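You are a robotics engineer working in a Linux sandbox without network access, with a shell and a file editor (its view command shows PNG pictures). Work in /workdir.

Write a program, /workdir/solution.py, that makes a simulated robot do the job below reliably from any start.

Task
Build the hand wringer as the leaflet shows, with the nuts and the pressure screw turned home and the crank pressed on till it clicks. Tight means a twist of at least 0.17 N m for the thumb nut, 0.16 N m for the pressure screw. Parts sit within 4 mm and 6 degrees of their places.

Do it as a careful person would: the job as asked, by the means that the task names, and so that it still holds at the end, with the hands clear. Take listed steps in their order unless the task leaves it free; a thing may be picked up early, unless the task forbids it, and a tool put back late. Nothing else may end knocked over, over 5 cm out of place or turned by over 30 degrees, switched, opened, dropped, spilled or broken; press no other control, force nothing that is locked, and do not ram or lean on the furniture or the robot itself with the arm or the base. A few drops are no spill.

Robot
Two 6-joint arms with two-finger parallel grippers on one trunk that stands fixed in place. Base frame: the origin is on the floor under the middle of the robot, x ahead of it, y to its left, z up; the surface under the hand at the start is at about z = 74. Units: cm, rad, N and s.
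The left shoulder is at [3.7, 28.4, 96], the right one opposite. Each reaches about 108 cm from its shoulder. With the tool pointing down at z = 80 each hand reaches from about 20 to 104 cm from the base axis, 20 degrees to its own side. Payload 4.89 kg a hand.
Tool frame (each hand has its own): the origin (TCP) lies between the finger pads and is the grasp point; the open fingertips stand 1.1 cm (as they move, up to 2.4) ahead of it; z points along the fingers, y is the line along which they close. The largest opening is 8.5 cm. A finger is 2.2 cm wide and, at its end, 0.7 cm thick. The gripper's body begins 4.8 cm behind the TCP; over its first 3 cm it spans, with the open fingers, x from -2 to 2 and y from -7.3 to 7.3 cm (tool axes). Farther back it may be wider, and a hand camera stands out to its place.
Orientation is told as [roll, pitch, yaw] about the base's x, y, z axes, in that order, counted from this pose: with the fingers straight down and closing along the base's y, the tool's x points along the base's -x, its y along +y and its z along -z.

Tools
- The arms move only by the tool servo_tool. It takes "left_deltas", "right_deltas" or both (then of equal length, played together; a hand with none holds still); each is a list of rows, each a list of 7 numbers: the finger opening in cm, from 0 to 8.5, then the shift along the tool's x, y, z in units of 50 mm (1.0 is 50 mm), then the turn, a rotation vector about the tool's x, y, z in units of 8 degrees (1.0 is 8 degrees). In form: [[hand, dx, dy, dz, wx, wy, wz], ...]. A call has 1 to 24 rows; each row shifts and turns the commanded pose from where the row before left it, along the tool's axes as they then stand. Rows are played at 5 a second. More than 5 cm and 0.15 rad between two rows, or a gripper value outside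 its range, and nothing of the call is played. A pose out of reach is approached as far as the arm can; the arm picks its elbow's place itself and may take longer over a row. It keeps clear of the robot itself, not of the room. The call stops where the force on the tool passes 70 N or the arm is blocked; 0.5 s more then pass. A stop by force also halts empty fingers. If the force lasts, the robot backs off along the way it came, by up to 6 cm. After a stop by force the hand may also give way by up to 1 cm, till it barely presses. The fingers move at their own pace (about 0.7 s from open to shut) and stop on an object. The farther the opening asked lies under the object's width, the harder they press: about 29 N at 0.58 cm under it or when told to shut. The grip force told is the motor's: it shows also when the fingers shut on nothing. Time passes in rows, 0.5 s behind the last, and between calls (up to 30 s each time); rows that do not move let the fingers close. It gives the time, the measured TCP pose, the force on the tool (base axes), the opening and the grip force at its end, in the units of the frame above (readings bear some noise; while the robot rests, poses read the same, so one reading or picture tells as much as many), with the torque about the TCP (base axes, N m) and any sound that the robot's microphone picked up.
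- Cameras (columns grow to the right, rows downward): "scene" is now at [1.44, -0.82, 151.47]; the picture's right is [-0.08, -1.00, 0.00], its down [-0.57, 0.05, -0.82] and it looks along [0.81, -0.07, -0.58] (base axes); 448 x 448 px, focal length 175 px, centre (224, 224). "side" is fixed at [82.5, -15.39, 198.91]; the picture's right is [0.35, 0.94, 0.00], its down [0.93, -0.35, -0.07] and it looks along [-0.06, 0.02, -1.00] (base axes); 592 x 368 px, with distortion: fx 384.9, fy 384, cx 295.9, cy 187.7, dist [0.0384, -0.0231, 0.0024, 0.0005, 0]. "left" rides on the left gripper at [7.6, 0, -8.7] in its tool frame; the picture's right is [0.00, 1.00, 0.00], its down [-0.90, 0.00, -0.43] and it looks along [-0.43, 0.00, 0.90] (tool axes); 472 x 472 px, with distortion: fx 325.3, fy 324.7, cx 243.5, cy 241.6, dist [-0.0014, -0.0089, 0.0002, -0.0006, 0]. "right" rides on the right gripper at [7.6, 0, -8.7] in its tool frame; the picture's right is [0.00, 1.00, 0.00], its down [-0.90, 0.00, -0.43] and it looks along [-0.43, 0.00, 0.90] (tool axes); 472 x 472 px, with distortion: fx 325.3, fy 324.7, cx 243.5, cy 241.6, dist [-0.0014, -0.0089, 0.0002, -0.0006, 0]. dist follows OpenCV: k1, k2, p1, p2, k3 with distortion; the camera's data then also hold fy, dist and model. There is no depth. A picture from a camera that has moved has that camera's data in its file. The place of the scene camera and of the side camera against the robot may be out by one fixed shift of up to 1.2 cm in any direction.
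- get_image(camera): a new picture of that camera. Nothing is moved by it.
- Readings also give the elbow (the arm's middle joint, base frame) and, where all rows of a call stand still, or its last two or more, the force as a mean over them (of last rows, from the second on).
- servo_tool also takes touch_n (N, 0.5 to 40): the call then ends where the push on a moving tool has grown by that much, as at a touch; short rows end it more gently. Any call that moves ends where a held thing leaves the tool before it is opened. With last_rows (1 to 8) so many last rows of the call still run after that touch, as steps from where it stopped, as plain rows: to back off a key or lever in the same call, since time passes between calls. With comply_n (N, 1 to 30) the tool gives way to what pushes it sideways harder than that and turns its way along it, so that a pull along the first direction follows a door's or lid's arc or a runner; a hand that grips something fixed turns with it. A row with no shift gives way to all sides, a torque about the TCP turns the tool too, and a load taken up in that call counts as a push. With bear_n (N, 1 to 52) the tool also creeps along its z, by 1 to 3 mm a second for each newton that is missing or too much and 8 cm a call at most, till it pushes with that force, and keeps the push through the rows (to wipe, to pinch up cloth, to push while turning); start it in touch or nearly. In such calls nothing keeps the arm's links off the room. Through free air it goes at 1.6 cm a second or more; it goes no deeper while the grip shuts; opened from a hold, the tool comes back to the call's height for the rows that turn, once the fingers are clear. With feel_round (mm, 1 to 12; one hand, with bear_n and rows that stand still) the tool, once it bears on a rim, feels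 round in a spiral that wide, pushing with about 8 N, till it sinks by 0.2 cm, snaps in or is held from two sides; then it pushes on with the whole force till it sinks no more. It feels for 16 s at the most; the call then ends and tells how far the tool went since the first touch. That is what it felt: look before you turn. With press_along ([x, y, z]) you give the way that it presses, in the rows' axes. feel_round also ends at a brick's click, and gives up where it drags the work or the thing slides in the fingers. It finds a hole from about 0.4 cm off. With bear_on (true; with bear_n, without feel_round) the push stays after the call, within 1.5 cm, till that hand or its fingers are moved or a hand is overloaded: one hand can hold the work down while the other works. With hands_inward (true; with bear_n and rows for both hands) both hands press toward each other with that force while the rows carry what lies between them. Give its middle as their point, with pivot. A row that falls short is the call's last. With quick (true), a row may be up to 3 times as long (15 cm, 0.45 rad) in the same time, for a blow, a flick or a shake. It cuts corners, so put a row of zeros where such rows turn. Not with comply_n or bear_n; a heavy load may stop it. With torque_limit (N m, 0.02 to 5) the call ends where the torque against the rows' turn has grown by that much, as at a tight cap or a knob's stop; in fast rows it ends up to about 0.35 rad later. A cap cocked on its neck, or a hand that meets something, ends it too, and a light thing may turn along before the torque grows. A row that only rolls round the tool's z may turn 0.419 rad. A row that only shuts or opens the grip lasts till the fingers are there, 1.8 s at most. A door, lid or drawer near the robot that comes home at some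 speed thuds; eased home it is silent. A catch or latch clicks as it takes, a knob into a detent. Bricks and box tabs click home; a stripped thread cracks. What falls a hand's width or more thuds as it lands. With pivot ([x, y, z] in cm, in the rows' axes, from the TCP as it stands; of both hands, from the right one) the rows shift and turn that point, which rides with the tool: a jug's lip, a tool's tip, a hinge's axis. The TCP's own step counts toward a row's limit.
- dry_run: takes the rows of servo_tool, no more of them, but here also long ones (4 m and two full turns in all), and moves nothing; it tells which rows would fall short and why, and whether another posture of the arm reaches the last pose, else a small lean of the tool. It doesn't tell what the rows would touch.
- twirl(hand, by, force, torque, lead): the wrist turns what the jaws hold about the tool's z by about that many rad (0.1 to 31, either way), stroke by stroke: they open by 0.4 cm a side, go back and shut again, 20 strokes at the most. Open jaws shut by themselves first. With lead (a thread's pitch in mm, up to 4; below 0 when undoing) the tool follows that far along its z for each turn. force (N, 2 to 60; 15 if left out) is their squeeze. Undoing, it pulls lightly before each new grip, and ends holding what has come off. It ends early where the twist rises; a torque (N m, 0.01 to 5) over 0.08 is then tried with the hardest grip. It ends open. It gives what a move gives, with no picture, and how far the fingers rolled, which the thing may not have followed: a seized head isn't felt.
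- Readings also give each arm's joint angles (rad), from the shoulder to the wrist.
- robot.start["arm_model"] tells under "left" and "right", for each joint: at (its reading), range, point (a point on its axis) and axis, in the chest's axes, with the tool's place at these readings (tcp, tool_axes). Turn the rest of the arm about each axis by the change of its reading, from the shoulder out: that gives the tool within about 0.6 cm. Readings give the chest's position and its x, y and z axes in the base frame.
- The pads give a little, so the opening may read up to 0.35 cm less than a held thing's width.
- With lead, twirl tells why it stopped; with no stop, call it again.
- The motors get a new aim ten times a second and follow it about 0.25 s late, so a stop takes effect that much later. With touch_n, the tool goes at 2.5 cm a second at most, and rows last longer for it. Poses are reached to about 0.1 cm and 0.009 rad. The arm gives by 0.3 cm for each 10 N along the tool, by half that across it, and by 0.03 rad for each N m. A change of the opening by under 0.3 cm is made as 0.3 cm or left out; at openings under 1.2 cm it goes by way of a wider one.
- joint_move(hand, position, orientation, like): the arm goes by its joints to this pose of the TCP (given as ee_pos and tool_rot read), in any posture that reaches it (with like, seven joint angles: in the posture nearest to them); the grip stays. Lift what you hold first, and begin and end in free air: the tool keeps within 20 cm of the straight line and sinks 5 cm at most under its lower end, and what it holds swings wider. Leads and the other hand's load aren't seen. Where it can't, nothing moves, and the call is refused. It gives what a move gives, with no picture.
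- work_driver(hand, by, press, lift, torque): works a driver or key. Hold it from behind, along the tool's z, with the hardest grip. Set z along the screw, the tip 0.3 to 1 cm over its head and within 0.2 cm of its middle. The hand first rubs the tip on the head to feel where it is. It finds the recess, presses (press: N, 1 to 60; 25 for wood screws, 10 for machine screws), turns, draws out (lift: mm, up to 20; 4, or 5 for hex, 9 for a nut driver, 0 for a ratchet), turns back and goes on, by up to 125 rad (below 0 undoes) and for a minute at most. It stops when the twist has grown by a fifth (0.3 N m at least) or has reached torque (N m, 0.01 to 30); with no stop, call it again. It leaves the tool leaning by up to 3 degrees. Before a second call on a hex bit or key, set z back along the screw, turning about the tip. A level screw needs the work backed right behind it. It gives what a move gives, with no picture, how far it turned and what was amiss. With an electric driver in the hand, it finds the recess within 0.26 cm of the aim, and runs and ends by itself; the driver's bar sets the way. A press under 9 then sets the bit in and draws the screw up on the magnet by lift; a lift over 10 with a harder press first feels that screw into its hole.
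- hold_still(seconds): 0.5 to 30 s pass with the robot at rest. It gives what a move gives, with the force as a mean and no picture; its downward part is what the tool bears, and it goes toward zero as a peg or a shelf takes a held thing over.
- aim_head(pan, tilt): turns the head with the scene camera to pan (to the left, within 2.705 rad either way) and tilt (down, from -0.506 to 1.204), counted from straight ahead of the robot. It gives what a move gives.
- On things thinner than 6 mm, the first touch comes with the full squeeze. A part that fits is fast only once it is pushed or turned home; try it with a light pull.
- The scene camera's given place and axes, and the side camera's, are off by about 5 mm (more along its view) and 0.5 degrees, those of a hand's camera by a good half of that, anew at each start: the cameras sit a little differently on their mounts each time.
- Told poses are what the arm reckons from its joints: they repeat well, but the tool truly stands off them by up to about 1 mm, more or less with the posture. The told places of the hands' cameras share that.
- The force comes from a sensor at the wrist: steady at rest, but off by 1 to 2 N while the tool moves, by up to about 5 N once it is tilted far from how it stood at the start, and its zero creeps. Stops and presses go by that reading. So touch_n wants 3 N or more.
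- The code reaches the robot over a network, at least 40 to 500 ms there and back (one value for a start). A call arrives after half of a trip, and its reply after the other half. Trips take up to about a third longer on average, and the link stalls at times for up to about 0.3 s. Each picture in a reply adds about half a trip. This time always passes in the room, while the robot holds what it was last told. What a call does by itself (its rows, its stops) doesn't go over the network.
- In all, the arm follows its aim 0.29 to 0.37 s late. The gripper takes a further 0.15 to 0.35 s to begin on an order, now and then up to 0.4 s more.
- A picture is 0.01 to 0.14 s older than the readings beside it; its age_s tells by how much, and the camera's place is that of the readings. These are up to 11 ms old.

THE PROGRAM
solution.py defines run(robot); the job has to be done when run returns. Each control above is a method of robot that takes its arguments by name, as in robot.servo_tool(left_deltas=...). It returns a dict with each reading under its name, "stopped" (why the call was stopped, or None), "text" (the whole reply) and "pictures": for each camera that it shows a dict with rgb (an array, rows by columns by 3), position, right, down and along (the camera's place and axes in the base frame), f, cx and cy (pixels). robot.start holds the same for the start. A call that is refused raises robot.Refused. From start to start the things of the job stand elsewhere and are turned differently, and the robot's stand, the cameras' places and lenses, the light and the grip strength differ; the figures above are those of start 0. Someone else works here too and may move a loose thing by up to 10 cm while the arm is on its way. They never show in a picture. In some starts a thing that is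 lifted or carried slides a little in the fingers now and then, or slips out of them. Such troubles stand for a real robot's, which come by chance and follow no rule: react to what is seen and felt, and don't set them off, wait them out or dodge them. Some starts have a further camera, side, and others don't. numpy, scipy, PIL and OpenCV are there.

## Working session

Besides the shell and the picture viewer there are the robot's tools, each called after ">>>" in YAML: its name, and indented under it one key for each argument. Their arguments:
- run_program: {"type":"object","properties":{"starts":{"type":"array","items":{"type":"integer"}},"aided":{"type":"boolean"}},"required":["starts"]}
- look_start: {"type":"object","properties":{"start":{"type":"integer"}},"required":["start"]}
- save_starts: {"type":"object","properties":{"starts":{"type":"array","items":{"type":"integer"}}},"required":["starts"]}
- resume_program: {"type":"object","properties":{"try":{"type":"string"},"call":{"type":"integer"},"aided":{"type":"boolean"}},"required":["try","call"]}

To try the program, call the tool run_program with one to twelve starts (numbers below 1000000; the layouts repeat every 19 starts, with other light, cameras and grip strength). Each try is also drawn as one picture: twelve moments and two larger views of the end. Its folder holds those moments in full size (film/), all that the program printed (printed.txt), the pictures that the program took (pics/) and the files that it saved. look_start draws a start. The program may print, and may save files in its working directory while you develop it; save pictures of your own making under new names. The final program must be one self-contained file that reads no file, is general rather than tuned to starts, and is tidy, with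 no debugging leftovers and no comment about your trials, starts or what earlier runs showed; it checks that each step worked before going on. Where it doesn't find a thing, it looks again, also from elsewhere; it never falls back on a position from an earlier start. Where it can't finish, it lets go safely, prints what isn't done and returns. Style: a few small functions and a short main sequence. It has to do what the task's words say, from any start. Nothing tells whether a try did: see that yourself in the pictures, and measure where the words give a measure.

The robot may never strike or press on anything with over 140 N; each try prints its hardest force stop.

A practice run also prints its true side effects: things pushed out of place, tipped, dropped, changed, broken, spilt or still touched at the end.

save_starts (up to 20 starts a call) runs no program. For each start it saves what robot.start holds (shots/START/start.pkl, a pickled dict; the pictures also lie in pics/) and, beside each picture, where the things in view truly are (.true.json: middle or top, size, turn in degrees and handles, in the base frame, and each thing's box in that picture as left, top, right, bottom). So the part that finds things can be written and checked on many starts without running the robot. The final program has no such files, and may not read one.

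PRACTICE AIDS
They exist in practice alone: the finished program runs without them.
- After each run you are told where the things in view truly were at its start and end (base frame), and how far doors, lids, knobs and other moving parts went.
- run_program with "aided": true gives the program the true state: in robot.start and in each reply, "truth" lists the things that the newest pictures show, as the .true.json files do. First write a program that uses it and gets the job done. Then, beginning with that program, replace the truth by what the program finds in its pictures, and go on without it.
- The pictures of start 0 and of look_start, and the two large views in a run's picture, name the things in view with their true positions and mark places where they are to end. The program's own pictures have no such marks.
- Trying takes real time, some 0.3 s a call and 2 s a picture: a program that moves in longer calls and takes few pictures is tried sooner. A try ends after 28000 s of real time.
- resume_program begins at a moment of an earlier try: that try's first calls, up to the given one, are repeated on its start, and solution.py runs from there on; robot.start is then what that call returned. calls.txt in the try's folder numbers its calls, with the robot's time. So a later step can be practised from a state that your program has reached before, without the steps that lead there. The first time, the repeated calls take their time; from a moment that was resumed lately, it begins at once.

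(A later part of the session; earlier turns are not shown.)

```bash
cd /workdir; cat src/a_geometry.py src/b_parts.py
```

```text
import contextlib
import functools
import itertools

import cv2
import numpy as np
from scipy.spatial import ConvexHull
from scipy.spatial.transform import Rotation

X, Y, Z = np.eye(3)
PI = np.pi


# ---------------------------------------------------------------- poses (4 x 4 matrices, cm and rad)

def pose(place=(0, 0, 0), turn=(0, 0, 0)):
    """The pose with this place and this rotation vector."""
    T = np.eye(4)
    T[:3, :3] = cv2.Rodrigues(np.array(turn, float))[0]
    T[:3, 3] = place
    return T


def shift(x=0.0, y=0.0, z=0.0):
    return pose((x, y, z))


def spin(axis, angle):
    return pose(turn=angle * axis)


def inv(T):
    out = np.eye(4)
    out[:3, :3] = T[:3, :3].T
    out[:3, 3] = -T[:3, :3].T @ T[:3, 3]
    return out


def apply(T, points):
    return np.asarray(points, float) @ T[:3, :3].T + T[:3, 3]


def turn_of(T):
    return Rotation.from_matrix(T[:3, :3]).as_rotvec()


def yaw_of(T):
    return np.arctan2(T[1, 0], T[0, 0])


def wrap(angle, period=2 * PI):
    return (angle + period / 2) % period - period / 2


def unit(v):
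    return v / np.maximum(np.linalg.norm(v, axis=-1, keepdims=True), 1e-12)


def gap(A, B):
    """The distance and the angle between two poses."""
    return np.linalg.norm(A[:3, 3] - B[:3, 3]), np.linalg.norm(turn_of(inv(A) @ B))


# ---------------------------------------------------------------- shapes

def box(xs, ys, zs):
    return np.array(list(itertools.product(xs, ys, zs)), float)


def prism(axis, span, outline):
    """An outline in the two other axes, drawn out along an axis (0, 1 or 2)."""
    return np.array([np.insert(np.array(p, float), axis, s) for s in span for p in outline])


def lathe(axis, profile, centre=(0, 0), sides=24):
    """A round piece about an axis from (radius, height) pairs."""
    a = np.arange(sides) * 2 * PI / sides
    circle = np.c_[np.cos(a), np.sin(a)]
    return np.vstack([prism(axis, [h], r * circle + centre) for r, h in profile])


def mirrored(pieces, *axes):
    for axis in axes:
        pieces = pieces + [p * (1 - 2 * np.eye(3)[axis]) for p in pieces]
    return pieces


class Shape:
    """A rigid thing: convex pieces, flat rings drawn on them (holes, rims) and points along all edges."""

    def __init__(self, pieces, rings=(), step=0.25):
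        self.corners = np.vstack(list(pieces) + list(rings))
        self.low, self.high = self.corners.min(0), self.corners.max(0)
        self.centre = (self.low + self.high) / 2
        self.radius = np.linalg.norm(self.corners - self.centre, axis=1).max()
        self.planes, edges, first = [], [], 0
        for piece in pieces:
            hull = ConvexHull(piece)
            self.planes.append(np.unique(hull.equations.round(5), axis=0))
            for f, g in ((f, g) for f, near in enumerate(hull.neighbors) for g in near if f < g):
                n, m = hull.equations[[f, g], :3]
                if n @ m < 0.9995:
                    edges.append((*(np.intersect1d(*hull.simplices[[f, g]]) + first), n, m, n @ m < 0.9, False))
            first += len(piece)
        for ring in rings:
            n = unit(np.cross(ring[1] - ring[0], ring[2] - ring[0]))
            edges += [(first + k, first + (k + 1) % len(ring), n, -n, True, True) for k in range(len(ring))]
            first += len(ring)
        self.all_planes, self.firsts = np.vstack(self.planes), np.cumsum([0, *map(len, self.planes[:-1])])
        self.sample_edges(*map(np.array, zip(*edges)), step)
        inner = np.random.default_rng(0).uniform(self.low, self.high, (1000, 3))
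        self.inner = inner[self.depth(inner) > 0.05][:60]
        probes = np.vstack([self.corners, self.points, self.inner[:20]])
        self.probes = probes[np.unique(np.round(probes / 0.5), axis=0, return_index=True)[1]]

    def sample_edges(self, i, j, n, m, sharp, drawn, step):
        run = self.corners[j] - self.corners[i]
        length = np.linalg.norm(run, axis=1)
        count = np.ceil(length / step).astype(int)
        e = np.repeat(np.arange(len(i)), count)
        t = np.concatenate([(np.arange(c) + 0.5) / c for c in count])
        points, along = self.corners[i[e]] + t[:, None] * run[e], unit(run)[e]
        side = np.cross(along, n[e])
        angles = np.arange(16) * PI / 8 + 0.1
        filled = sum(self.depth(points + 0.02 * (np.cos(a) * n[e] + np.sin(a) * side)) > 0 for a in angles)
        own = np.arccos(np.clip(np.sum(n[e] * m[e], 1), -1, 1)) < 0.46
        keep = drawn[e] | ((filled < 15) & ((filled != 8) | own))
        e = e[keep]
        self.points, self.along, self.faces = points[keep], along[keep], np.array([n[e], m[e]])
        self.sharp, self.drawn, self.length = sharp[e], drawn[e], (length / count)[e]
        self.ends, self.t = (i[e], j[e]), t[keep]  # dev

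    def resting(self, turn):
        """The pose of the shape, turned by a rotation vector, lying on the plane z = 0 with its middle over the origin."""
        T = pose(turn=turn)
        return shift(*-apply(T, self.centre)[:2], -apply(T, self.corners)[:, 2].min()) @ T

    def depth(self, points):
        """How far points lie inside (below zero: about how far outside)."""
        outside = self.all_planes[:, :3] @ points.T + self.all_planes[:, 3:]
        return -np.maximum.reduceat(outside, self.firsts).min(0)

    def distance(self, points, within):
        """About how far the nearest of the points is from the shape, if that is less than `within`."""
        near = np.all((points > self.low - within) & (points < self.high + within), axis=1)
        return min(within, -self.depth(points[near]).max()) if near.any() else within

    def hides(self, eye, points, slack=0.04):
        """Which points are hidden from the eye by this shape (all in its own axes)."""
        rays = points - eye
        reach = np.linalg.norm(rays, axis=1)
        rays = rays / reach[:, None]
        hidden = np.zeros(len(points), bool)
        near = np.flatnonzero(np.linalg.norm(np.cross(rays, self.centre - eye), axis=1) < self.radius)
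        for p in self.planes if len(near) else ():
            slope = rays[near] @ p[:, :3].T
            t = -(p[:, :3] @ eye + p[:, 3] + slack) / np.where(np.abs(slope) < 1e-9, 1e-9, slope)
            enter, leave = np.where(slope < 0, t, 0).max(1), np.where(slope >= 0, t, 1e9).min(1)
            hidden[near] |= enter < np.minimum(leave, reach[near])
        return hidden

    def facing(self, eye):
        """The edge points that would show from the eye if nothing stood in the way."""
        a, b = np.sum(self.faces * (eye - self.points), axis=2) > 0
        return np.flatnonzero((a != b) | (self.sharp & a))


def clearance(these, those, within=3.0):
    """The least distance between two lists of (shape, pose), if that is less than `within`."""
    for (a, A), (b, B) in itertools.product(these, those):
        between = inv(B) @ A
        if np.linalg.norm(apply(between, a.centre) - b.centre) < a.radius + b.radius + within:
            within = b.distance(apply(between, a.probes), within)
            within = a.distance(apply(inv(between), b.probes), within)
    return within


# ---------------------------------------------------------------- the shapes of the parts and of the hand
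# A part's axes are the frame's once it is fitted: x toward the crank, y to the back, z up.

def ring(axis, radius, height, centre=(0, 0)):
    return lathe(axis, [(radius, height)], centre)


def frame_shape():
    post = np.vstack([box((10.2, 12.2), (1.55, 3.35), (1.45, 18.78)), box((10.4, 12.0), (1.75, 3.15), (19.18,))])
    stud = lathe(2, [(0.29, 19.18), (0.29, 21.8)], (11.2, 2.45), 12)
    bracket = prism(0, (10.6, 11.8), [(3.35, 8.25), (8.3, 8.25), (8.3, 7.47), (3.35, 4.2)])
    gusset = prism(0, (10.6, 11.8), [(3.35, 1.45), (6.57, 1.45), (3.35, 6.9)])
    pin = lathe(2, [(0.33, 8.25), (0.33, 9.46)], (11.2, 6.2), 12)
    sill = box((10.2, 12.2), (-1.55, 1.55), (1.45, 6.9))
    side_rib = prism(0, (-6.05, 6.05), [(2.9, 1.45), (3.29, 1.45), (3.29, 2.07)])
    end_rib = prism(1, (-1.78, 1.78), [(8.6, 1.45), (9.24, 1.45), (9.24, 2.07)])
    base = [box((-13.5, 13.5), (-7, 7), (0.42, 1.45)), box((-8, 8), (-2, 2), (0, 0.42))]
    return Shape(base + mirrored([post, stud, bracket, gusset, pin], 0, 1)
                 + mirrored([sill, end_rib], 0) + mirrored([side_rib], 1))


def bearing_shape(height, groove_over, groove_under):
    low, high = 0.6 * groove_under, height - 0.6 * groove_over
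    cheek = [(1.5, 0), (1.5, height), (0.63 + 0.3 * groove_over, height), (0.63, high + 0.17 * groove_over),
             (0.63, low - 0.2 * groove_under), (0.63 + 0.3 * groove_under, 0)]
    return Shape([box((-1.46, 1.46), (-0.63, 0.63), (low, high))] + mirrored([prism(0, (-1.46, 1.46), cheek)], 1)
                 + mirrored([box((1.05, 1.46), (1.5, 2.1), (0, height))], 0, 1), step=0.15)


def pan_shape():
    def rim(a, b, r, z):
        turns = [(k * PI / 2 + t, k) for k in range(4) for t in np.linspace(0, PI / 2, 5)]
        return np.array([((a - r) * (1, -1, -1, 1)[k] + r * np.cos(t), (b - r) * (1, 1, -1, -1)[k] + r * np.sin(t), z)
                         for t, k in turns])
    return Shape([np.vstack([rim(8.5, 2.8, 0.55, 1.8), rim(8.38, 2.69, 0.55, 0)])], [rim(8.22, 2.52, 0.35, 1.8)])


def roller_shape(crank_end):
    return Shape([lathe(0, [(1.75, -8), (1.9, -7.85), (1.9, 7.85), (1.75, 8)]), lathe(0, [(0.83, -9.6), (0.83, 9.6)]),
                  lathe(0, [(0.55, -13.1), (0.55, crank_end)])])


def leaflet_shape():
    card = prism(0, (-21.1, 21.1), [(-9.4, 0), (-7.4, 0), (6.0, 27.5)])
    return Shape([card, box((-21.1, 21.1), (-9.3, 9.6), (0, 0.1))], step=0.5)


def cradle_shape():
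    return Shape([box((-7, 7), (-6.3, 6.3), (0, 0.8))] + mirrored([box((5, 6.6), (-6.3, 6.3), (0, 2.6))], 0), step=0.5)


def spring_shape():
    back = [(0, 2.6), (2.2, 2.6), (5.0, 2.27), (7.46, 1.68), (9.6, 1.0), (13.13, 1.0)]
    leaf = [prism(1, (-1.3, 1.3), [a, b, (b[0], b[1] - 0.48), (a[0], a[1] - 0.48)]) for a, b in zip(back, back[1:])]
    hook = prism(1, (-1.3, 1.3), [(13.13, 1.0), (13.38, 0.7), (13.38, 0), (13.15, 0), (13.1, 0.52)])
    return Shape(mirrored(leaf + [hook], 0) + [lathe(2, [(0.3, 2.6), (0.3, 3.2)], sides=12)])


def bridge_shape():
    arm = prism(1, (-1.4, 1.4), [(0, 0), (0, 1.85), (9.8, 1.2), (9.8, 0)])
    return Shape(mirrored([box((9.8, 12.6), (-3.6, 3.6), (0, 1.2)), arm], 0) + [lathe(2, [(1.8, 0), (1.8, 2.0)])],
                 mirrored([ring(2, 0.44, 1.2, (11.2, 2.45))], 0, 1) + [ring(2, 0.69, 2.0)])


def board_shape():
    return Shape([box((-12.4, 12.4), (-2.2, 2.2), (0, 1.1))], mirrored([ring(2, 0.57, 1.1, (11.2, 0))], 0))


def nut_shape():
    return Shape([lathe(2, [(1.22, 0.4), (1.22, 1.5)]), lathe(2, [(0.97, 0), (0.97, 0.4)])], [ring(2, 0.3, 1.5)], 0.15)


def screw_shape():
    bar = np.vstack([box((-x, x), (-y, y), (5.21 - z, 5.21 + z))
                     for x, y, z in ((2.5, 0.16, 0.5), (2.26, 0.4, 0.5), (2.26, 0.16, 0.74))])
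    return Shape([bar, lathe(2, [(0.88, 4.02), (0.88, 5.78)]),
                  lathe(2, [(0.28, 0), (0.43, 0.25), (0.43, 4.02)], sides=16)], step=0.15)


def crank_shape():
    handle = lathe(0, [(0.85, 0.5), (1.09, 1.45), (1.09, 4.65), (0.64, 5.5)], (0, -6))
    return Shape([lathe(0, [(1.05, -1.7), (1.05, 0.5)]), box((-0.5, 0.5), (-0.6, 0.6), (-6, 0)),
                  lathe(0, [(0.89, -0.5), (0.89, 0.5)], (0, -6)), handle], [ring(0, 0.77, -1.7)], 0.15)


def knuckle(opening):
    """The y and z of a finger's knuckle in the tool's axes."""
    out = opening / 2 - 0.57
    return 1.32 + out, np.sqrt(5.749 ** 2 - out ** 2) - 7.75


def fingertip(opening):
    """How far the fingertips stand ahead of the TCP."""
    return knuckle(opening)[1] + 4.45


@functools.lru_cache(maxsize=None)
def hand_shape(opening, camera=True):
    y, z = knuckle(opening)
    pad = box((-1.1, 1.1), (opening / 2, opening / 2 + 0.8), (z + 0.7, z + 4.45))
    finger = prism(0, (-1.35, 1.35), [(y - 0.6, z - 0.5), (y - 0.55, z + 0.7), (y, z + 3.2), (y + 0.55, z + 3.0),
                                      (y + 2.4, z - 0.3), (y + 2.3, z - 1.2)])
    links = prism(0, (-1.95, 1.95), [(0.7, -7.8), (y - 0.6, z + 0.2), (y, z + 0.6), (y + 0.6, z + 0.2),
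                                     (y + 2.4, z - 0.6), (6.8, -6.4), (6.8, -9.2), (3, -9.2)])
    body = [box((-3, 3), (-3.9, 3.9), (-9, -6.4)), lathe(2, [(4, -20), (4, -9)], sides=8)]
    return Shape(mirrored([pad, finger, links], 1) + body + camera * [box((3, 9.6), (-2.2, 2.2), (-12.5, -7.7))],
                 step=0.5)


def pads_shape(opening):
    """Just those edges of the two pads that the hand's camera sees sharply."""
    y, z = opening / 2, knuckle(opening)[1] + 0.7
    pads = Shape(mirrored([box((-1.1, 1.1), (y + 0.15, y + 0.66), (z, z + 3.41)),
                           box((-1.1, 1.1), (y, y + 0.15), (z, z + 3.76))], 1), step=0.1)
    side, ahead = np.abs(pads.points[:, 1]) - y, pads.points[:, 2] - z
    strip = (side > 0.14) & (pads.points[:, 0] > 1.09) & (ahead < 3.42)
    far_edge = (side < 0.01) & (pads.points[:, 0] < -1.09) & (ahead > 0.1) & (ahead < 3.1)
    tip = (side < 0.01) & (np.abs(pads.points[:, 0]) < 0.55) & (ahead > 3.7)
    pads.length = pads.length * (strip | far_edge | tip)
    return pads


UPRIGHT, ON_SIDE, ON_END, OVERTURNED = 0 * X, PI / 2 * X, PI / 2 * Y, PI * X


class Kind:
    """A kind of thing.

    `colour` is how it looks on a table top of the colour WOOD. `rests` are the ways it may lie; it is laid out in
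    one of the first `usual` of them, raised by `lift`. `pinches` are the ways to hold it, the best first, each as a
    point, the line along which the pads close, and the width there. `alike` are the turns after which it fits its
    seat as before.
    """

    def __init__(self, name, shape, count, colour, pinches=(), alike=(), rests=(UPRIGHT,), usual=1, lift=0.0):
        self.name, self.shape, self.count, self.colour = name, shape, count, colour
        self.pinches, self.alike, self.rests = pinches, alike, [shape.resting(turn) for turn in rests]
        self.usual_rests = [shift(z=lift) @ rest for rest in self.rests[:usual]]


def turns(axis, count):
    return [spin(axis, 2 * PI * k / count) for k in range(count)]


def pinches(points, axis, width):
    return [(np.array(point, float), axis, width) for point in points]


def along(xs, z, width):
    return pinches([(x, 0, z) for x in xs], Y, width)


def all_round(z, width):
    return [(z * Z, turn[:3, 0], width) for turn in turns(Z, 12)[:6]]


def bearing(name, colour, height, grooves, grip_at):
    return Kind(name, bearing_shape(height, *grooves), 2, colour,
                pinches([(0, 0, grip_at)], X, 2.92) + pinches([(0, 0, height / 2)], Y, 4.2), HALF_TURNS,
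                (UPRIGHT, ON_SIDE, ON_END, OVERTURNED))


WOOD, BASE_TOP = (225, 170, 110), 1.45
HALF_TURNS, ANY_TURN, ROLLS = turns(Z, 2), turns(Z, 12), [spin(X, 0.2 * k) for k in range(-3, 4)]
ANY_WAY = UPRIGHT, ON_SIDE, OVERTURNED
FRAME = Kind("frame", frame_shape(), 1, (74, 97, 75), pinches(box((-11.2, 11.2), (-6.4, 6.4), (7.5,)), X, 1.2))
LEAFLET = Kind("leaflet", leaflet_shape(), 1, (196, 177, 151))
STAND = Kind("screw stand", Shape([lathe(2, [(2.4, 0), (2.4, 2.38)])], [ring(2, 0.61, 2.38)]), 1, (193, 142, 91))
CRADLE = Kind("roller cradle", cradle_shape(), 1, WOOD)
PAN = Kind("drip pan", pan_shape(), 1, (231, 214, 191), along((0, -2, 2, -6, 6), 1.65, 5.55), HALF_TURNS, ANY_WAY)
BRONZE = bearing("bronze bearing", (185, 134, 48), 1.8, (True, False), 1.2)
MIDDLE = bearing("middle bearing", (219, 173, 118), 3.8, (True, True), 2.8)
TOP = bearing("top bearing", (90, 80, 72), 2.2, (False, True), 1.8)
DRIVE_ROLLER = Kind("drive roller", roller_shape(15.6), 1, (171, 161, 150), along((0.3, -0.7, 1.3), -0.3, 3.8), ROLLS,
                    lift=0.77)
TOP_ROLLER = Kind("top roller", roller_shape(13.1), 1, (245, 224, 190), along((0, -1, 1), -0.3, 3.8),
                  [a @ b for a in HALF_TURNS for b in ROLLS], lift=0.77)
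SPRING = Kind("leaf spring", spring_shape(), 1, (74, 68, 67), along((0,), 2.0, 2.6), HALF_TURNS, ANY_WAY)
CUP = Kind("thrust cup", Shape([lathe(2, [(1.19, 0), (1.19, 1.38)])], step=0.15), 1, (198, 150, 60),
           all_round(1.05, 2.38), ANY_TURN, ANY_WAY)
BRIDGE = Kind("bridge", bridge_shape(), 1, (102, 130, 102), along((0,), 1.1, 3.6), HALF_TURNS, ANY_WAY)
NUT = Kind("thumb nut", nut_shape(), 4, (209, 191, 175), all_round(1.1, 2.44), ANY_TURN, ANY_WAY)
SCREW = Kind("pressure screw", screw_shape(), 1, (82, 72, 64),
             pinches([(0, 0, 3.0)], X, 0.9) + pinches([(0, 0, 5.4)], Y, 1.76) + pinches([(0, 0, 2.0)], X, 0.9)
             + pinches([(-1.9, 0, 5.21), (1.9, 0, 5.21)], Z, 1.48), ANY_TURN, (ON_SIDE, UPRIGHT), 2)
BOARD = Kind("feed board", board_shape(), 2, (252, 212, 156), along((0, -3, 3, -9, 9), 0.95, 4.4), HALF_TURNS)
CRANK = Kind("crank", crank_shape(), 1, (164, 146, 100), pinches([(0, 0, -3.3), (0, 0, -2.6)], X, 1.0),
             [spin(X, 0.2 * k) for k in range(-8, 9)], (ON_SIDE, -ON_SIDE), 2)
CRANK_HANDLE = np.array([3.6, 0, -6]), Y, 2.18
BRASS = BRONZE, CUP
PARTS = [PAN, BRONZE, DRIVE_ROLLER, MIDDLE, TOP_ROLLER, TOP, SPRING, CUP, BRIDGE, NUT, SCREW, BOARD, CRANK]
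```

```bash
cd /workdir; cat src/c_vision.py src/d_arms.py
```

```text
# ---------------------------------------------------------------- pictures and edge fitting

def camera_pose(picture):
    T = shift(*picture["position"])
    T[:3, :3] = Rotation.from_matrix(np.array([picture[k] for k in ("right", "down", "along")]).T).as_matrix()
    return T


class View:
    """A picture, the pose of its camera, and the shapes of the hand that took it."""

    def __init__(self, picture, camera, blockers=()):
        self.rgb = picture["rgb"].astype(np.float32)
        smooth = cv2.GaussianBlur(self.rgb, (0, 0), 0.6)
        self.slopes = [cv2.Scharr(smooth, -1, *d) / 32 for d in ((1, 0), (0, 1))]
        self.focal = np.array([picture["f"], picture.get("fy", picture["f"])])
        self.middle = np.array([picture["cx"], picture["cy"]])
        self.dist = np.array(picture.get("dist", np.zeros(5)), float)
        self.pose, self.blockers = camera, list(blockers)

    def project(self, points):
        k1, k2, p1, p2, k3 = self.dist
        points = apply(inv(self.pose), points)
        depth = np.maximum(points[..., 2], 1e-3)
        x, y = np.clip(points[..., 0] / depth, -2, 2), np.clip(points[..., 1] / depth, -2, 2)
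        r = x * x + y * y
        u = x * k + 2 * p1 * x * y + p2 * (r + 2 * x * x)
        v = y * k + 2 * p2 * x * y + p1 * (r + 2 * y * y)
        return np.stack([u, v], -1) * self.focal + self.middle

    def holds(self, uv, border=4):
        return np.all((uv > border) & (uv < np.array(self.rgb.shape[1::-1]) - 1 - border), axis=-1)

    def clear(self, points, others=()):
        """Which points are in the picture and hidden neither by the hand nor by the others."""
        free = self.holds(self.project(points))
        for things, slack in ((self.blockers, -0.05), (others, 0.04)):
            for shape, T in things:
                back = inv(T)
                free[free] = ~shape.hides(apply(back, self.pose[:3, 3]), apply(back, points[free]), slack)
        return free

    def edges(self, shape, T, others=()):
        """The indices of the shape's edge points that show in this picture."""
        front = shape.facing(apply(inv(T), self.pose[:3, 3]))
        return front[self.clear(apply(T, shape.points[front]), [(shape, T), *others])]

    def profiles(self, uv, normals, steps):
        """At steps along each normal: the colour slope across the edge, and how clear an edge that is (0 to 1)."""
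        places = (uv[:, None] + steps[:, None] * normals[:, None]).astype(np.float32)
        gx, gy = (cv2.remap(g, places, None, cv2.INTER_CUBIC) for g in self.slopes)
        nx, ny = normals[:, 0, None, None], normals[:, 1, None, None]
        across = np.linalg.norm(gx * nx + gy * ny, axis=2)
        clearness = np.clip(across - np.linalg.norm(gy * nx - gx * ny, axis=2) - 1.2, 0, None)
        return across, clearness / (clearness + 6)


class Outline:
    """The edges of a shape as one picture should show them."""

    def __init__(self, view, shape, T, seen):
        self.view, self.points = view, apply(T, shape.points[seen])
        self.uv = view.project(self.points)
        run = (view.project(self.points + 0.01 * shape.along[seen] @ T[:3, :3].T) - self.uv) / 0.01
        self.normals = unit(run[:, ::-1] * (1, -1))
        self.weights = np.minimum(np.linalg.norm(run, axis=1) * shape.length[seen], 6) / 6

    def levers(self, axes):
        """How far each edge moves in the picture per shift and turn of the shape in these axes."""
        moves = [(self.view.project(self.points + 0.01 * a) - self.uv) / 0.01 for a in axes[:3, :3].T]
        slide = np.stack([np.sum(m * self.normals, 1) for m in moves], 1)
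        return np.hstack([slide, np.cross(apply(inv(axes), self.points), slide)])

    def ridges(self, reach):
        """Steps along the normals, the clearness of the edges that peak there, and their exact offsets."""
        steps = np.arange(-reach - 0.5, reach + 0.6, 0.5)
        across, clearness = self.view.profiles(self.uv, self.normals, steps)
        left, mid, right = across[:, :-2], across[:, 1:-1], across[:, 2:]
        fine = np.clip(0.25 * (right - left) / np.maximum(2 * mid - left - right, 1e-6), -0.25, 0.25)
        return clearness[:, 1:-1] * ((mid >= left) & (mid > right)), steps[1:-1] + fine

    def nearest(self, reach):
        """For each point the offset of the likeliest true edge, and that edge's clearness."""
        clearness, offsets = self.ridges(reach)
        best = np.arange(len(offsets)), np.argmax(clearness * np.exp(-0.5 * (offsets / reach) ** 2), axis=1)
        return offsets[best], clearness[best]


SAMPLES = np.random.default_rng(0).normal(size=(3000, 6))


def rough_steps(outlines, axes, spread, count):
    """The few shifts and turns within the spread that lay the outlines best onto edges."""
    levers = np.vstack([o.levers(axes) for o in outlines])
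    weights = np.concatenate([o.weights for o in outlines])
    swing = np.sqrt(np.average(np.square(levers) @ np.square(spread), weights=weights))
    reach = int(np.clip(3 * swing, 4, 40))
    ridges = np.vstack([o.ridges(reach)[0] for o in outlines]).astype(np.float32)
    some = slice(None, None, 1 + len(weights) // 400)
    levers, weights, ridges = levers[some], weights[some] / weights[some].sum(), ridges[some]

    def merits(steps, blur):
        soft = cv2.GaussianBlur(cv2.dilate(ridges, np.ones((1, 1 + 2 * int(blur)))), (0, 1), blur, sigmaY=0.01)
        at = np.clip(np.round(2 * (steps @ levers.T + reach)).astype(int), 0, soft.shape[1] - 1)
        return soft[np.arange(len(soft)), at] @ weights * np.exp(-0.01 * np.sum(np.square(steps / spread), 1))

    steps = 1.2 * SAMPLES * spread
    steps = steps[np.argsort(-merits(steps, max(2.0, 0.4 * swing)))[:4 * count]]
    for scale in 0.3, 0.15, 0.07:
        tries = steps[:, None] + scale * SAMPLES[:150] * spread
        found = merits(tries.reshape(-1, 6), max(1.5, scale * swing)).reshape(len(steps), -1)
        steps = tries[np.arange(len(steps)), found.argmax(1)]
    chosen = []
    for step in steps[np.argsort(-found.max(1))]:
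        if all(np.sqrt(np.square(levers @ (step - other)) @ weights) > 1.2 for other in chosen):
            chosen.append(step)
    return chosen[:count]


class Fit:
    """Moves a shape till its edges lie on those in the pictures.

    `sights` are (view, shape) pairs, `T` is where the shape should be, and `spread` tells how far it may be
    from there, as a shift and a turn in `axes`. Gives `pose`, `score` (0 to 1) and `evidence` (edge length).
    """

    def __init__(self, sights, T, axes, spread, others=(), tries=3):
        self.start, self.axes, self.spread, self.others = T, axes, np.maximum(spread, 1e-5), others
        self.pose, self.score, self.evidence, self.step = T, 0.0, 0.0, np.zeros(6)
        self.sights = self.in_sight(sights, T)
        if not self.sights:
            return
        steps = rough_steps(self.outlines(self.step), axes, self.spread, tries)
        self.step = max((self.refine(step, (2.5, 2, 1.5)) for step in steps), key=self.merit)
        self.sights = self.in_sight(sights, self.moved(self.step))
        if self.sights:
            self.step = self.refine(self.step, (2, 1.5, 1.5))
            self.pose = self.moved(self.step)
            self.score, self.evidence = agreement(self.outlines(self.step))

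    def in_sight(self, sights, T):
        seen = [(view, shape, view.edges(shape, T, self.others)) for view, shape in sights]
        return [(view, shape, edges) for view, shape, edges in seen if np.count_nonzero(shape.length[edges]) >= 12]

    def moved(self, step):
        return self.axes @ pose(step[:3], step[3:]) @ inv(self.axes) @ self.start

    def outlines(self, step):
        return [Outline(view, shape, self.moved(step), seen) for view, shape, seen in self.sights]

    def merit(self, step):
        return agreement(self.outlines(step))[0] * np.exp(-0.01 * np.sum(np.square(step / self.spread)))

    def refine(self, step, reaches):
        for reach in reaches:
            matrix, pull = np.diag(self.spread ** -2), -step / self.spread ** 2
            for outline in self.outlines(step):
                offsets, clearness = outline.nearest(reach)
                weights = 3 * outline.weights * clearness / (1 + (offsets / (0.4 * reach)) ** 2) ** 2
                levers = outline.levers(self.axes)
                matrix, pull = matrix + levers.T * weights @ levers, pull + levers.T @ (weights * offsets)
            step = step + np.linalg.solve(matrix, pull)
        return step


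def agreement(outlines):
    """The share of the outlines that lies on clear edges, and their length."""
    hits = [o.weights @ (c * np.exp(-0.5 * (d / 0.7) ** 2)) for o in outlines for d, c in [o.nearest(1.5)]]
    length = sum(o.weights.sum() for o in outlines)
    return sum(hits) / max(length, 1e-6), length


# ---------------------------------------------------------------- the arms

DOWN = spin(Y, PI)
FULL_STRETCH, FULL_ROLL = 80.3, 2.95


class Trouble(Exception):
    """A step didn't go as it should. `thing` is the one whose place is in doubt, if any."""

    def __init__(self, what, thing=None):
        super().__init__(what)
        self.thing = thing


def raised(T, height):
    return shift(z=height) @ T


def between(A, B, share):
    T = A @ pose(turn=share * turn_of(inv(A) @ B))
    T[:3, 3] += share * (B[:3, 3] - A[:3, 3])
    return T


def line(A, B, step=3.5, swing=0.13):
    """The poses on the straight way from A to B, without A."""
    length, angle = gap(A, B)
    count = int(max(1, np.ceil(length / step), np.ceil(angle / swing)))
    return [between(A, B, k / count) for k in range(1, count + 1)]


class Posture:
    """How an arm stands when its tool is at a pose: `stretch` (shoulder to wrist), `roll` and `joints`."""

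    def __init__(self, side, T):
        self.base, wrist = np.array([6.0, 42.0 * side, 96.0]), apply(T, -24.2 * Z)
        out = wrist - self.base
        self.radius = np.hypot(*out[:2])
        self.pan = np.arctan2(out[1], out[0]) + side * np.arcsin(min(1.0, 13.4 / self.radius))
        across = np.array([-np.sin(self.pan), np.cos(self.pan), 0])
        axis = unit(np.cross(T[:3, 2], across))
        inner = wrist - 10 * axis
        outer = inner + 13.4 * side * across
        self.stretch = np.linalg.norm(outer - self.base)
        self.roll = np.arctan2(T[:3, 1] @ axis, -T[:3, 0] @ axis)
        bend = np.arccos(np.clip((39.2 ** 2 + self.stretch ** 2 - 42.5 ** 2) / (78.4 * self.stretch), -1, 1))
        forearm = apply(spin(across, bend), unit(self.base - outer))
        self.joints = np.array([wrist, (wrist + inner) / 2, inner, (inner + outer) / 2, outer,
                                *(outer + k * forearm for k in (8, 16, 24))])
        self.sound = (self.stretch < FULL_STRETCH and self.radius > 28 and abs(self.roll) < FULL_ROLL
                      and abs(T[:3, 2] @ across) < 0.9)


def strain(hand, T):
    """How awkward a pose is for the arm."""
    posture = Posture(hand.side, T)
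    if not posture.sound:
        return np.inf
    return max(0, posture.stretch - 74) / 6 + max(0, abs(posture.roll) - 1.7) + 0.05 * abs(posture.roll)


class Hand:
    """One arm with its gripper and camera. `aim` is the pose last commanded, `hold` that of the held thing in it."""

    def __init__(self, bench, name):
        self.bench, self.robot, self.name, self.side = bench, bench.robot, name, 1 if name == "left" else -1
        self.aim, self.opening, self.held, self.hold, self.gripped = self.pose, 8.5, None, None, 0.0
        self.told_mount = inv(self.pose) @ camera_pose(self.robot.start["pictures"][name])
        self.mount, self.gain = self.told_mount, 1.0

    def reading(self, what):
        return np.array(self.bench.reply[f"{self.name}_{what}"])

    @property
    def pose(self):
        T = shift(*self.reading("ee_pos"))
        T[:3, :3] = Rotation.from_euler("xyz", self.reading("tool_rot")).as_matrix()
        return T @ DOWN

    @property
    def width(self):
        return round(float(self.reading("opening")), 1)

    def rows(self, poses):
        moves = [inv(A) @ B for A, B in zip([self.aim, *poses], poses)]
        self.aim = poses[-1]
        return [[float(v) for v in (self.opening, *move[:3, 3] / 5, *np.degrees(turn_of(move)) / 8)] for move in moves]

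    def play(self, poses, opening=None, **options):
        """Sends the tool through the poses. Gives the reason if it was stopped on the way."""
        self.opening = self.opening if opening is None else float(np.clip(opening, 0, 8.5))
        return self.bench.play({self: poses}, **options)

    def check_load(self):
        if self.held:
            thing = self.held
            thing.pose = self.pose @ self.hold
            if self.reading("opening") < self.gripped - 0.45:
                self.held = None
                raise Trouble(f"the {thing.kind.name} slipped out of the fingers", thing)

    def move(self, goal, step=3.5, **options):
        return self.play(line(self.aim, goal, step), **options)

    def grip(self, opening):
        """Sets the fingers and gives the opening that they reach."""
        self.play([self.aim] * 3, opening)
        return float(self.reading("opening"))

    def look(self):
        """Lets the arm settle and takes a picture. The view also carries the hand and its pose."""
        self.bench.reply = self.robot.hold_still(seconds=0.5)
        self.aim = self.pose
        self.check_load()
        picture = self.robot.get_image(camera=self.name)["pictures"][self.name]
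        tool = camera_pose(picture) @ inv(self.told_mount)
        view = View(picture, tool @ self.mount, [(hand_shape(self.width, False), tool)])
        view.hand, view.tool, view.opening = self, tool, float(self.reading("opening"))
        log_view(self, view)  # dev
        return view

    def calibrate(self):
        """Finds how the camera truly sits on the hand, from the finger pads at three openings."""
        sights = []
        for opening in 2.5, 5.5, 8.5:
            self.grip(opening)
            view = self.look()
            view.pose, view.blockers = self.mount, []
            sights.append((view, pads_shape(view.opening)))
        fit = Fit(sights, np.eye(4), self.mount, [0.25, 0.25, 0.4, 0.005, 0.005, 0.005], tries=5)
        note("calibrate", self.name, fit.step.round(4), round(fit.score, 2))  # dev
        if fit.score > 0.55:
            self.mount = inv(fit.pose) @ self.mount
        return fit.score > 0.55

    def room(self, T, opening, obstacles, within=3.0):
        """The clearance of the arm, the hand and its load at a pose; below zero where the arm can't go."""
        posture = Posture(self.side, T)
        if not posture.sound:
            return -9.0
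        body = [(hand_shape(round(opening, 1)), T)] + ([(self.held.shape, T @ self.hold)] if self.held else [])
        for shape, place in obstacles:
            within = shape.distance(apply(inv(place), posture.joints), within + 6) - 6
        lowest = min(posture.joints[:, 2].min() - 6, *(apply(P, shape.corners)[:, 2].min() for shape, P in body))
        return min(clearance(body, obstacles, within), 4 * (lowest - self.bench.table))

    def can_pass(self, poses, opening, obstacles, need):
        return all(self.room(T, opening, obstacles, need + 0.1) > need for T in poses)

    def within_reach(self, T):
        """The pose, drawn toward the shoulder as far as the arm needs."""
        for _ in range(40):
            posture = Posture(self.side, T)
            if posture.stretch < FULL_STRETCH - 0.5:
                break
            T = shift(*unit((posture.base - T[:3, 3]) * (1, 1, 0))) @ T
        return T

    def sweep(self, A, B, step):
        """Like a line, but slow downward, and the wrist rolls the way round that its joint allows."""
        first, last = Posture(self.side, A).roll, Posture(self.side, B).roll
        level_a, level_b = A @ spin(Z, -first), B @ spin(Z, -last)
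        length, angle = gap(level_a, level_b)
        count = int(np.ceil(max(1, length / step, (A[2, 3] - B[2, 3]) / 1.6, (angle + abs(last - first)) / 0.135)))
        levels = [between(level_a, level_b, k / count) for k in range(1, count + 1)]
        return [T @ spin(Z, first + k / count * (last - first)) for k, T in enumerate(levels, 1)]

    def route(self, goal, opening):
        """A clear way to the goal that stays as low as it can, or None."""
        obstacles, width = self.bench.obstacles(self.held), self.width if self.held else opening
        ends = [(T, self.room(T, width, obstacles)) for T in (self.aim, goal)]

        def clear(T, margin):
            need = min([margin] + [room - 0.25 + 0.08 * margin * gap(T, end)[0] for end, room in ends])
            return self.room(T, width, obstacles, margin + 0.1) > need

        heights = [0.0, *np.arange(max(self.aim[2, 3], goal[2, 3]), self.bench.table + 50, 4)]
        for (margin, step), back, height in itertools.product(((2.0, 3.5), (0.5, 1.2)), (0, 7), heights):
            first, last = (T @ shift(z=-back * (room < 3)) for T, room in ends)
            high = [self.within_reach(raised(T, height - T[2, 3])) if height > T[2, 3] else T for T in (first, last)]
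            stops = [self.aim, first, *high, last, goal]
            legs = [self.sweep(A, B, step) for A, B in zip(stops, stops[1:]) if sum(gap(A, B)) > 1e-4]
            if all(clear(T, margin) for leg in legs for T in leg):
                return [T for leg in legs for T in leg + leg[-1:]] or [goal]
        return None

    def travel(self, goal, opening=None, alone=True):
        """Goes to a pose in free air, round all that is known to stand in the way. The other hand makes room."""
        for other in self.bench.hands:
            if alone and other is not self:
                other.park()
        way = self.route(goal, self.opening if opening is None else opening)
        if way is None:
            raise Trouble(f"the {self.name} hand finds no clear way")
        stopped = self.play(way, opening)
        if stopped or gap(self.pose, goal)[0] > 1.0:
            self.aim = self.pose
            raise Trouble(f"the {self.name} hand was held up on its way ({stopped})")

    def park(self):
        aside = pose((42, 58 * self.side, self.bench.table + 36), 0.3 * self.side * Z) @ DOWN
        if gap(self.aim, aside)[0] > 2:
            self.travel(aside, alone=False)

    def viewpoint(self, eye, target):
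        """How far from the wish, and at which pose of the tool, the camera can best look from the eye at the target."""
        along, roll, obstacles = unit(np.subtract(target, eye)), Posture(self.side, self.aim).roll, self.bench.obstacles()
        camera = shift(*eye)
        camera[:3, :3] = Rotation.align_vectors([along], [Z])[0].as_matrix()
        poses = [self.within_reach(camera @ turn @ inv(self.mount)) for turn in turns(Z, 12)]
        return min(((np.linalg.norm(apply(T, self.mount[:3, 3]) - eye) + strain(self, T)
                     + 0.5 * abs(Posture(self.side, T).roll - roll) + 1e3 * (self.room(T, 8.5, obstacles) < 2), T)
                    for T in poses), key=lambda option: option[0])


class Thing:
    """A thing on the bench. Once it is in the frame, `seat` is its pose in the frame's axes."""

    def __init__(self, kind, T):
        self.kind, self.shape, self.pose, self.seat = kind, kind.shape, T, None


class Bench:
    """The robot's two hands, and what is known of the table and the things on it."""

    def __init__(self, robot):
        self.robot, self.reply, self.table, self.things = robot, robot.start, 74.0, []
        self.frame = self.rim = None
        self.hands = [Hand(self, "left"), Hand(self, "right")]

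    def place_of(self, thing):
        return thing.pose if thing.seat is None else self.frame.pose @ thing.seat

    def loose(self, *kinds):
        return [thing for thing in self.things if thing.kind in kinds and thing.seat is None]

    def part_at(self, kind, seat):
        """The part of this kind that has been put on or over the seat, if any."""
        return next((thing for thing in self.things if thing.kind is kind and thing.seat is not None
                     and np.linalg.norm((thing.seat - seat)[:2, 3]) < 2), None)

    def missing(self, kind):
        return kind.count - sum(thing.kind is kind for thing in self.things)

    def obstacles(self, *but):
        return [(thing.shape, self.place_of(thing)) for thing in self.things if thing not in but]

    def play(self, ways, **options):
        """Sends one hand or both through their poses. Gives the reason if they were stopped on the way."""
        for k in range(0, max(map(len, ways.values())), 24):
            rows = {hand.name + "_deltas": hand.rows(poses[k:k + 24]) for hand, poses in ways.items()}
            self.reply = self.robot.servo_tool(**rows, **options)
            for hand in ways:
                hand.aim = hand.pose if self.reply["stopped"] else hand.aim
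                log(hand, len(rows[hand.name + "_deltas"]), options)  # dev
                hand.check_load()
            if self.reply["stopped"]:
                return self.reply["stopped"]
        return None

    def look_from(self, eye, target):
        """A picture from about that place, by the free hand that gets there best."""
        options = [(*hand.viewpoint(eye, target), hand) for hand in self.hands if not hand.held]
        cost, T, hand = min(options, key=lambda o: o[0] + 0.02 * gap(o[1], o[2].aim)[0] - 2 * (o[2].side * eye[1] > 0))
        if cost > 1e3:
            raise Trouble("no hand can get a look from there")
        hand.travel(T, 8.5)
        return hand.look()
```

```bash
cd /workdir; cat src/e_search.py
```

```text
# ---------------------------------------------------------------- finding things on the table

CELL, BINS = 0.2, 8


def tint(rgb):
    """Brightness, redness and blueness, such that the light's colour and strength only add to them."""
    r, g, b = np.moveaxis(np.log(np.asarray(rgb, np.float32) + 12), -1, 0)
    return np.stack([g, r - g, b - g], -1)


def colours(view, uv):
    """The colours at these pixels, without the camera's colour cast."""
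    return (cv2.remap(view.rgb, uv.astype(np.float32), None, cv2.INTER_LINEAR) + 12) * view.hand.gain - 12


def tints(view, points):
    return tint(colours(view, view.project(points)[None])[0])


def template(shape, rest, count=48):
    """Points and directions along those low and level edges of a resting shape that show from above."""
    eye = apply(inv(rest), (3, 2, 400))
    seen = shape.facing(eye)
    seen = seen[~shape.hides(eye, shape.points[seen], 0.01) & (np.abs(shape.along[seen] @ rest[2, :3]) < 0.35)
                & (apply(rest, shape.points[seen])[:, 2] < 9)]
    points, along = apply(rest, shape.points[seen]), shape.along[seen] @ rest[:3, :3].T
    chosen, distance = [], 1e3 + points[:, 2]
    while len(chosen) < min(count, len(seen)):
        chosen.append(distance.argmax())
        distance = np.minimum(distance, np.linalg.norm((points - points[chosen[-1]])[:, :2], axis=1))
    return points[chosen], np.arctan2(along[chosen, 1], along[chosen, 0])


def clear_edges(picture):
    """For each direction, how clear an edge of that direction runs through each pixel (0 to 1)."""
    gx, gy = (cv2.Scharr(picture, -1, *d) / 32 for d in ((1, 0), (0, 1)))
    xx, xy, yy = (np.einsum("ijc,ijc->ij", a, b) for a, b in ((gx, gx), (gx, gy), (gy, gy)))
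    angles = np.arange(BINS, dtype=np.float32)[:, None, None] * PI / BINS
    across = np.sqrt(np.abs(xx * np.sin(angles) ** 2 - xy * np.sin(2 * angles) + yy * np.cos(angles) ** 2))
    clearness = np.maximum(across - np.roll(across, BINS // 2, axis=0) - 2, 0)
    return clearness / (clearness + 8)


class Chart:
    """What some views show of a patch of the table, redrawn as seen from straight above."""

    def __init__(self, bench, views, outlines):
        self.bench, self.views, self.low, self.layers = bench, views, np.vstack(outlines).min(0), {}
        self.size = 8 * np.ceil((np.vstack(outlines).max(0) - self.low) / CELL / 8).astype(int)
        self.inside = self.mask(outlines, 7)
        self.hiding = [(shape, T) for shape, T in bench.obstacles() if shape.high[2] > 15]
        nodes = np.stack(np.meshgrid(*map(np.arange, self.size // 8)), -1)
        self.nodes = np.insert(self.low + CELL * (3.5 + 8 * nodes), 2, bench.table, axis=2)

    def mask(self, outlines, border):
        cells = np.zeros(self.size[::-1], np.uint8)
        for outline in outlines:
            cv2.fillConvexPoly(cells, np.int32((outline - self.low) / CELL), 1)
        return cv2.erode(cells, np.ones((border, border)), borderValue=0)

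    def patches(self, cells, width):
        """The rectangles round those patches of cells that are wider than this, the largest first."""
        cells = cv2.morphologyEx(np.uint8(cells), cv2.MORPH_OPEN, np.ones((int(width / CELL),) * 2))
        contours = sorted(cv2.findContours(cells, cv2.RETR_EXTERNAL, cv2.CHAIN_APPROX_SIMPLE)[0], key=cv2.contourArea)
        return [np.float32(self.low + CELL * cv2.boxPoints(cv2.minAreaRect(c))) for c in contours[::-1]]

    def redrawn(self, height):
        """For each view: the cells that it covers, its picture of the plane at that height, and where that holds."""
        nodes = self.nodes + height * Z
        for view in self.views:
            free = np.uint8(view.clear(nodes.reshape(-1, 3), self.hiding).reshape(nodes.shape[:2]))
            x, y, w, h = cv2.boundingRect(free)
            if w > 2 and h > 2:
                uv = cv2.resize(view.project(nodes[y:y + h, x:x + w]).astype(np.float32), None, fx=8, fy=8)
                valid = cv2.resize(np.float32(free[y:y + h, x:x + w]), None, fx=8, fy=8) > 0.6
                valid[:5] = valid[-5:] = valid[:, :5] = valid[:, -5:] = False
                yield np.s_[..., 8 * y:8 * (y + h), 8 * x:8 * (x + w)], colours(view, uv), valid

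    def mean(self, height, measure, depth=1):
        """A measure of the pictures of the plane at that height, as a mean over the views."""
        total, count = np.zeros((depth, *self.size[::-1]), np.float32), np.full(self.size[::-1], 0.3, np.float32)
        for cells, picture, valid in self.redrawn(height):
            total[cells] += valid * measure(picture)
            count[cells] += valid
        return total / count

    def table_top(self):
        """The outline of the table top, and the outlines of the bulky things on it."""
        share = self.mean(0, lambda picture: np.linalg.norm((tint(picture) - tint(WOOD)) * (0.1, 1.5, 1), axis=2) < 0.17)[0]
        rim = self.patches(share > 0.5, 2)[0]
        bulky = self.patches((share < 0.6) & self.mask([rim], 9), 7)
        return rim, [patch + 4 * unit(patch - patch.mean(0)) for patch in bulky]

    def layer(self, height):
        """For each direction and cell: how clearly the views agree on an edge at that height."""
        if height not in self.layers:
            self.layers[height] = self.mean(height, clear_edges, BINS) * self.inside
        return self.layers[height]

    def scan(self, shape, rest, count):
        """The likeliest poses of a resting shape."""
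        points, directions = template(shape, rest)
        (width, height), (best, best_yaw) = self.size, np.zeros((2, *self.size[::-1]), np.float32)
        for yaw in np.arange(0, 2 * PI, 0.4 / np.linalg.norm(points[:, :2], axis=1).max()):
            total = np.zeros_like(best)
            for point, direction in zip(apply(spin(Z, yaw), points), directions + yaw):
                edges = self.layer(round(2 * point[2]) / 2)[round(direction * BINS / PI) % BINS]
                (left, up), (right, down) = (np.clip(np.round(s * point[:2] / CELL), 0, self.size).astype(int) for s in (1, -1))
                total[down:height - up, right:width - left] += edges[up:height - down, left:width - right]
            best_yaw[total > best] = yaw
            best = np.maximum(best, total)
        for _ in range(count):
            cell = cv2.minMaxLoc(best)[3]
            cv2.circle(best, cell, int(2.0 / CELL), 0, -1)
            yield pose((*(self.low + CELL * np.array(cell)), self.bench.table), best_yaw[cell[::-1]] * Z) @ rest

    def examine(self, kind, T):
        """How well a thing of this kind explains what the views show near this pose, and its exact pose."""
        inner, centre = apply(T, kind.shape.inner), apply(T, kind.shape.centre)
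        shown = [(view, view.clear(inner, self.hiding)) for view in self.views]
        shown = sorted((s for s in shown if s[1].mean() > 0.4),
                       key=lambda s: np.linalg.norm(s[0].pose[:3, 3] - centre) / s[1].mean())[:5]
        if not shown:
            return 0.0, T
        seen = sorted((tints(view, inner[free]).mean(0) for view, free in shown), key=lambda shade: shade[0])
        off = np.median(seen[:3] if kind in BRASS else seen, axis=0) - tint(kind.colour)
        likeness = np.exp(-0.5 * np.sum(np.square(off / ((1.0, 0.25, 0.55) if kind in BRASS else (0.5, 0.13, 0.3)))))
        if likeness < 0.3:
            return 0.0, T
        spread = [0.2, 0.2, 0.04, 0.002, 0.002, 0.25 / kind.shape.radius]
        fit = Fit([(view, kind.shape) for view, _ in shown], T, shift(*centre), spread, self.hiding, tries=1)
        kind.debug = getattr(kind, "debug", []) + [(fit.score, likeness, off, len(shown), fit.pose)]  # dev
        return fit.score * likeness, fit.pose

    def long_end(self, T):
        """The drive roller's pose, turned so that its long shaft is at the end where the views show more steel."""
        def steel(P):
            tip = apply(P, box(np.linspace(13.7, 15.2, 8), (-0.15, 0.15), (0,)))
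            seen = [tints(view, tip[view.clear(tip, self.hiding)]) for view in self.views if view.clear(tip, self.hiding).any()]
            return np.median(np.vstack(seen) @ (0, -1, 1)) if seen else -1
        note("steel", [round(float(steel(T @ turn)), 2) for turn in HALF_TURNS])  # dev
        return max((T @ turn for turn in HALF_TURNS), key=steel)

    def find(self, rests, least=0.25):
        """Adds the things that are still missing on the bench, given pairs of a kind and a way to rest."""
        found = [(*self.examine(kind, T), kind) for kind, rest in rests if self.bench.missing(kind)
                 for T in self.scan(kind.shape, rest, 14)]
        for merit, T, kind in sorted(found, key=lambda f: -f[0]):
            others = self.bench.obstacles(*self.bench.loose(CRADLE, *[STAND] * (kind is SCREW)))
            if merit > least and self.bench.missing(kind) and clearance([(kind.shape, T)], others) > -0.35:
                self.bench.things.append(Thing(kind, self.long_end(T) if kind is DRIVE_ROLLER else T))
                note("found", kind.name, round(merit, 2), fmt(T))  # dev


def balance(hand, views):
    """Sets the gains of a hand's camera so that the table top has the colour WOOD in its views."""
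    seen = np.vstack([view.rgb[:300:6, ::6].reshape(-1, 3) for view in views if view.hand is hand] + [WOOD])
    wood = np.array(WOOD)
    for width in 0.3, 0.15, 0.1, 0.1:
        wood = np.median(seen[np.linalg.norm((tint(seen) - tint(wood)) * (0.2, 1.5, 1), axis=1) < width], axis=0)
    hand.gain = np.float32((np.array(WOOD) + 12) / (wood + 12))


def rectangle(low, high):
    return np.float32([low, (high[0], low[1]), high, (low[0], high[1])])


def overviews(bench, xs, ys):
    """Pictures from straight above a grid of places, taken in a zigzag."""
    places = [np.array([x, y, bench.table]) for k, y in enumerate(ys) for x in xs[::(-1) ** k]]
    return [bench.look_from(place + 44 * Z, place) for place in places]


def find_parts(bench, views, patch):
    """Looks for all missing parts: first as they are laid out, then as they may have fallen."""
    chart = Chart(bench, views, [patch])
    chart.find([(kind, rest) for kind in [STAND, *PARTS] for rest in kind.usual_rests])
    chart.find([(kind, rest) for kind in PARTS for rest in kind.rests], 0.3)
    for frame in bench.loose(FRAME):
        base = np.float32(apply(frame.pose, np.c_[rectangle((-13.5, -7), (13.5, 7)), np.zeros(4)])[:, :2])
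        Chart(bench, views, [base]).find([(kind, raised(rest, BASE_TOP)) for kind in PARTS for rest in kind.rests], 0.33)


def survey(bench):
    """Finds the table and all things on it. A second round looks from other places for what is missing."""
    views = []
    for xs, ys in ((46, 68, 90), (60, 40, 20, 4, -4, -24, -44, -64)), ((40, 57, 79, 96), (-74, -54, -34, -14, 12, 32, 52)):
        views += overviews(bench, xs, ys)
        for hand in bench.hands:
            balance(hand, views)
        bench.rim, bulky = Chart(bench, views, [rectangle((20, -110), (145, 110))]).table_top()
        Chart(bench, views, bulky or [bench.rim]).find([(FRAME, np.eye(4)), (LEAFLET, np.eye(4))])
        find_parts(bench, views, bench.rim)
        if not any(map(bench.missing, [FRAME, *PARTS])):
            break
    if bench.missing(FRAME):
        raise Trouble("the frame is nowhere to be seen")
    bench.frame, rollers = bench.loose(FRAME)[0], bench.loose(DRIVE_ROLLER, TOP_ROLLER)
    if len(rollers) == 2 and bench.missing(CRADLE):
        middle = (rollers[0].pose + rollers[1].pose)[:2, 3] / 2
        bench.things.append(Thing(CRADLE, pose((*middle, bench.table), yaw_of(rollers[0].pose) * Z)))


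def find_front(bench):
    """Turns the frame's axes so that its lettered side is the front."""
    for T in sorted((bench.frame.pose @ turn for turn in HALF_TURNS), key=lambda T: apply(T, -Y)[0]):
        try:
            view = bench.look_from(apply(T, (0, -24, 26)), apply(T, (0, -7, 1)))
        except Trouble:
            continue
        T = Fit([(view, FRAME.shape)], T, T, [0.2, 0.2, 0.1, 0.002, 0.002, 0.005], bench.obstacles(bench.frame)).pose
        edge = apply(T, box(np.arange(-11, 11, 0.1), (-7,), (0.8, 0.95, 1.1)))
        light, free = tints(view, edge)[:, :2].sum(1), view.clear(edge, bench.obstacles(bench.frame))
        middle = np.abs(apply(inv(T), edge)[:, 0]) < 5
        if free[middle].mean() > 0.5 and free[~middle].any():
            contrast = np.percentile(light[free & middle], 85) - np.median(light[free & ~middle])
            note("lettering", round(contrast, 2))  # dev
            if (contrast > 0.3) != (T[:3, 1] @ bench.frame.pose[:3, 1] > 0):
                bench.frame.pose = bench.frame.pose @ spin(Z, PI)
            return
    raise Trouble("the frame's lettering can't be seen")


def look_again(bench, lost):
    """Finds a lost thing near its last place, or else anywhere, and brings its neighbours up to date."""
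    bench.things.remove(lost)
    x, y = lost.pose[:2, 3]
    near = overviews(bench, np.clip((x - 11, x + 11), 40, 96), (y + 11, y - 11))
    patch = cv2.intersectConvexConvex(rectangle((x - 22, y - 22), (x + 22, y + 22)), bench.rim)[1]
    if patch is not None:
        stale = [thing for thing in bench.loose(*PARTS) if np.abs(thing.pose[:2, 3] - (x, y)).max() < 17
                 and all(hand.held is not thing for hand in bench.hands)]
        bench.things = [thing for thing in bench.things if thing not in stale]
        find_parts(bench, near, patch[:, 0])
        for thing in stale:
            if bench.missing(thing.kind) and clearance([(thing.shape, thing.pose)], bench.obstacles()) > -0.35:
                bench.things.append(thing)
    if bench.missing(lost.kind):
        survey(bench)


def find_frame(bench):
    """Measures the frame's pose afresh from above, also if it has been moved."""
    T = bench.frame.pose
    views = [bench.look_from(apply(T, (x, 0, 44)) - 10 * X, apply(T, (x, 0, 0))) for x in (-9, 9)]
    others = bench.obstacles(bench.frame)
    fit = Fit([(view, FRAME.shape) for view in views], T, T, [0.6, 0.6, 0.03, 0.001, 0.001, 0.03], others, 5)
    score, T = fit.score, fit.pose
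    if score < 0.35:
        chart = Chart(bench, views, [rectangle(T[:2, 3] - 28, T[:2, 3] + 28)])
        chart.hiding = []
        score, T = max((chart.examine(FRAME, P) for P in chart.scan(FRAME.shape, np.eye(4), 6)), key=lambda f: f[0])
    note("frame", round(score, 2), fmt(T))  # dev
    if score < 0.2:
        raise Trouble("the frame can't be made out")
    bench.frame.pose = min((T @ turn for turn in HALF_TURNS), key=lambda P: gap(P, bench.frame.pose)[1])
```

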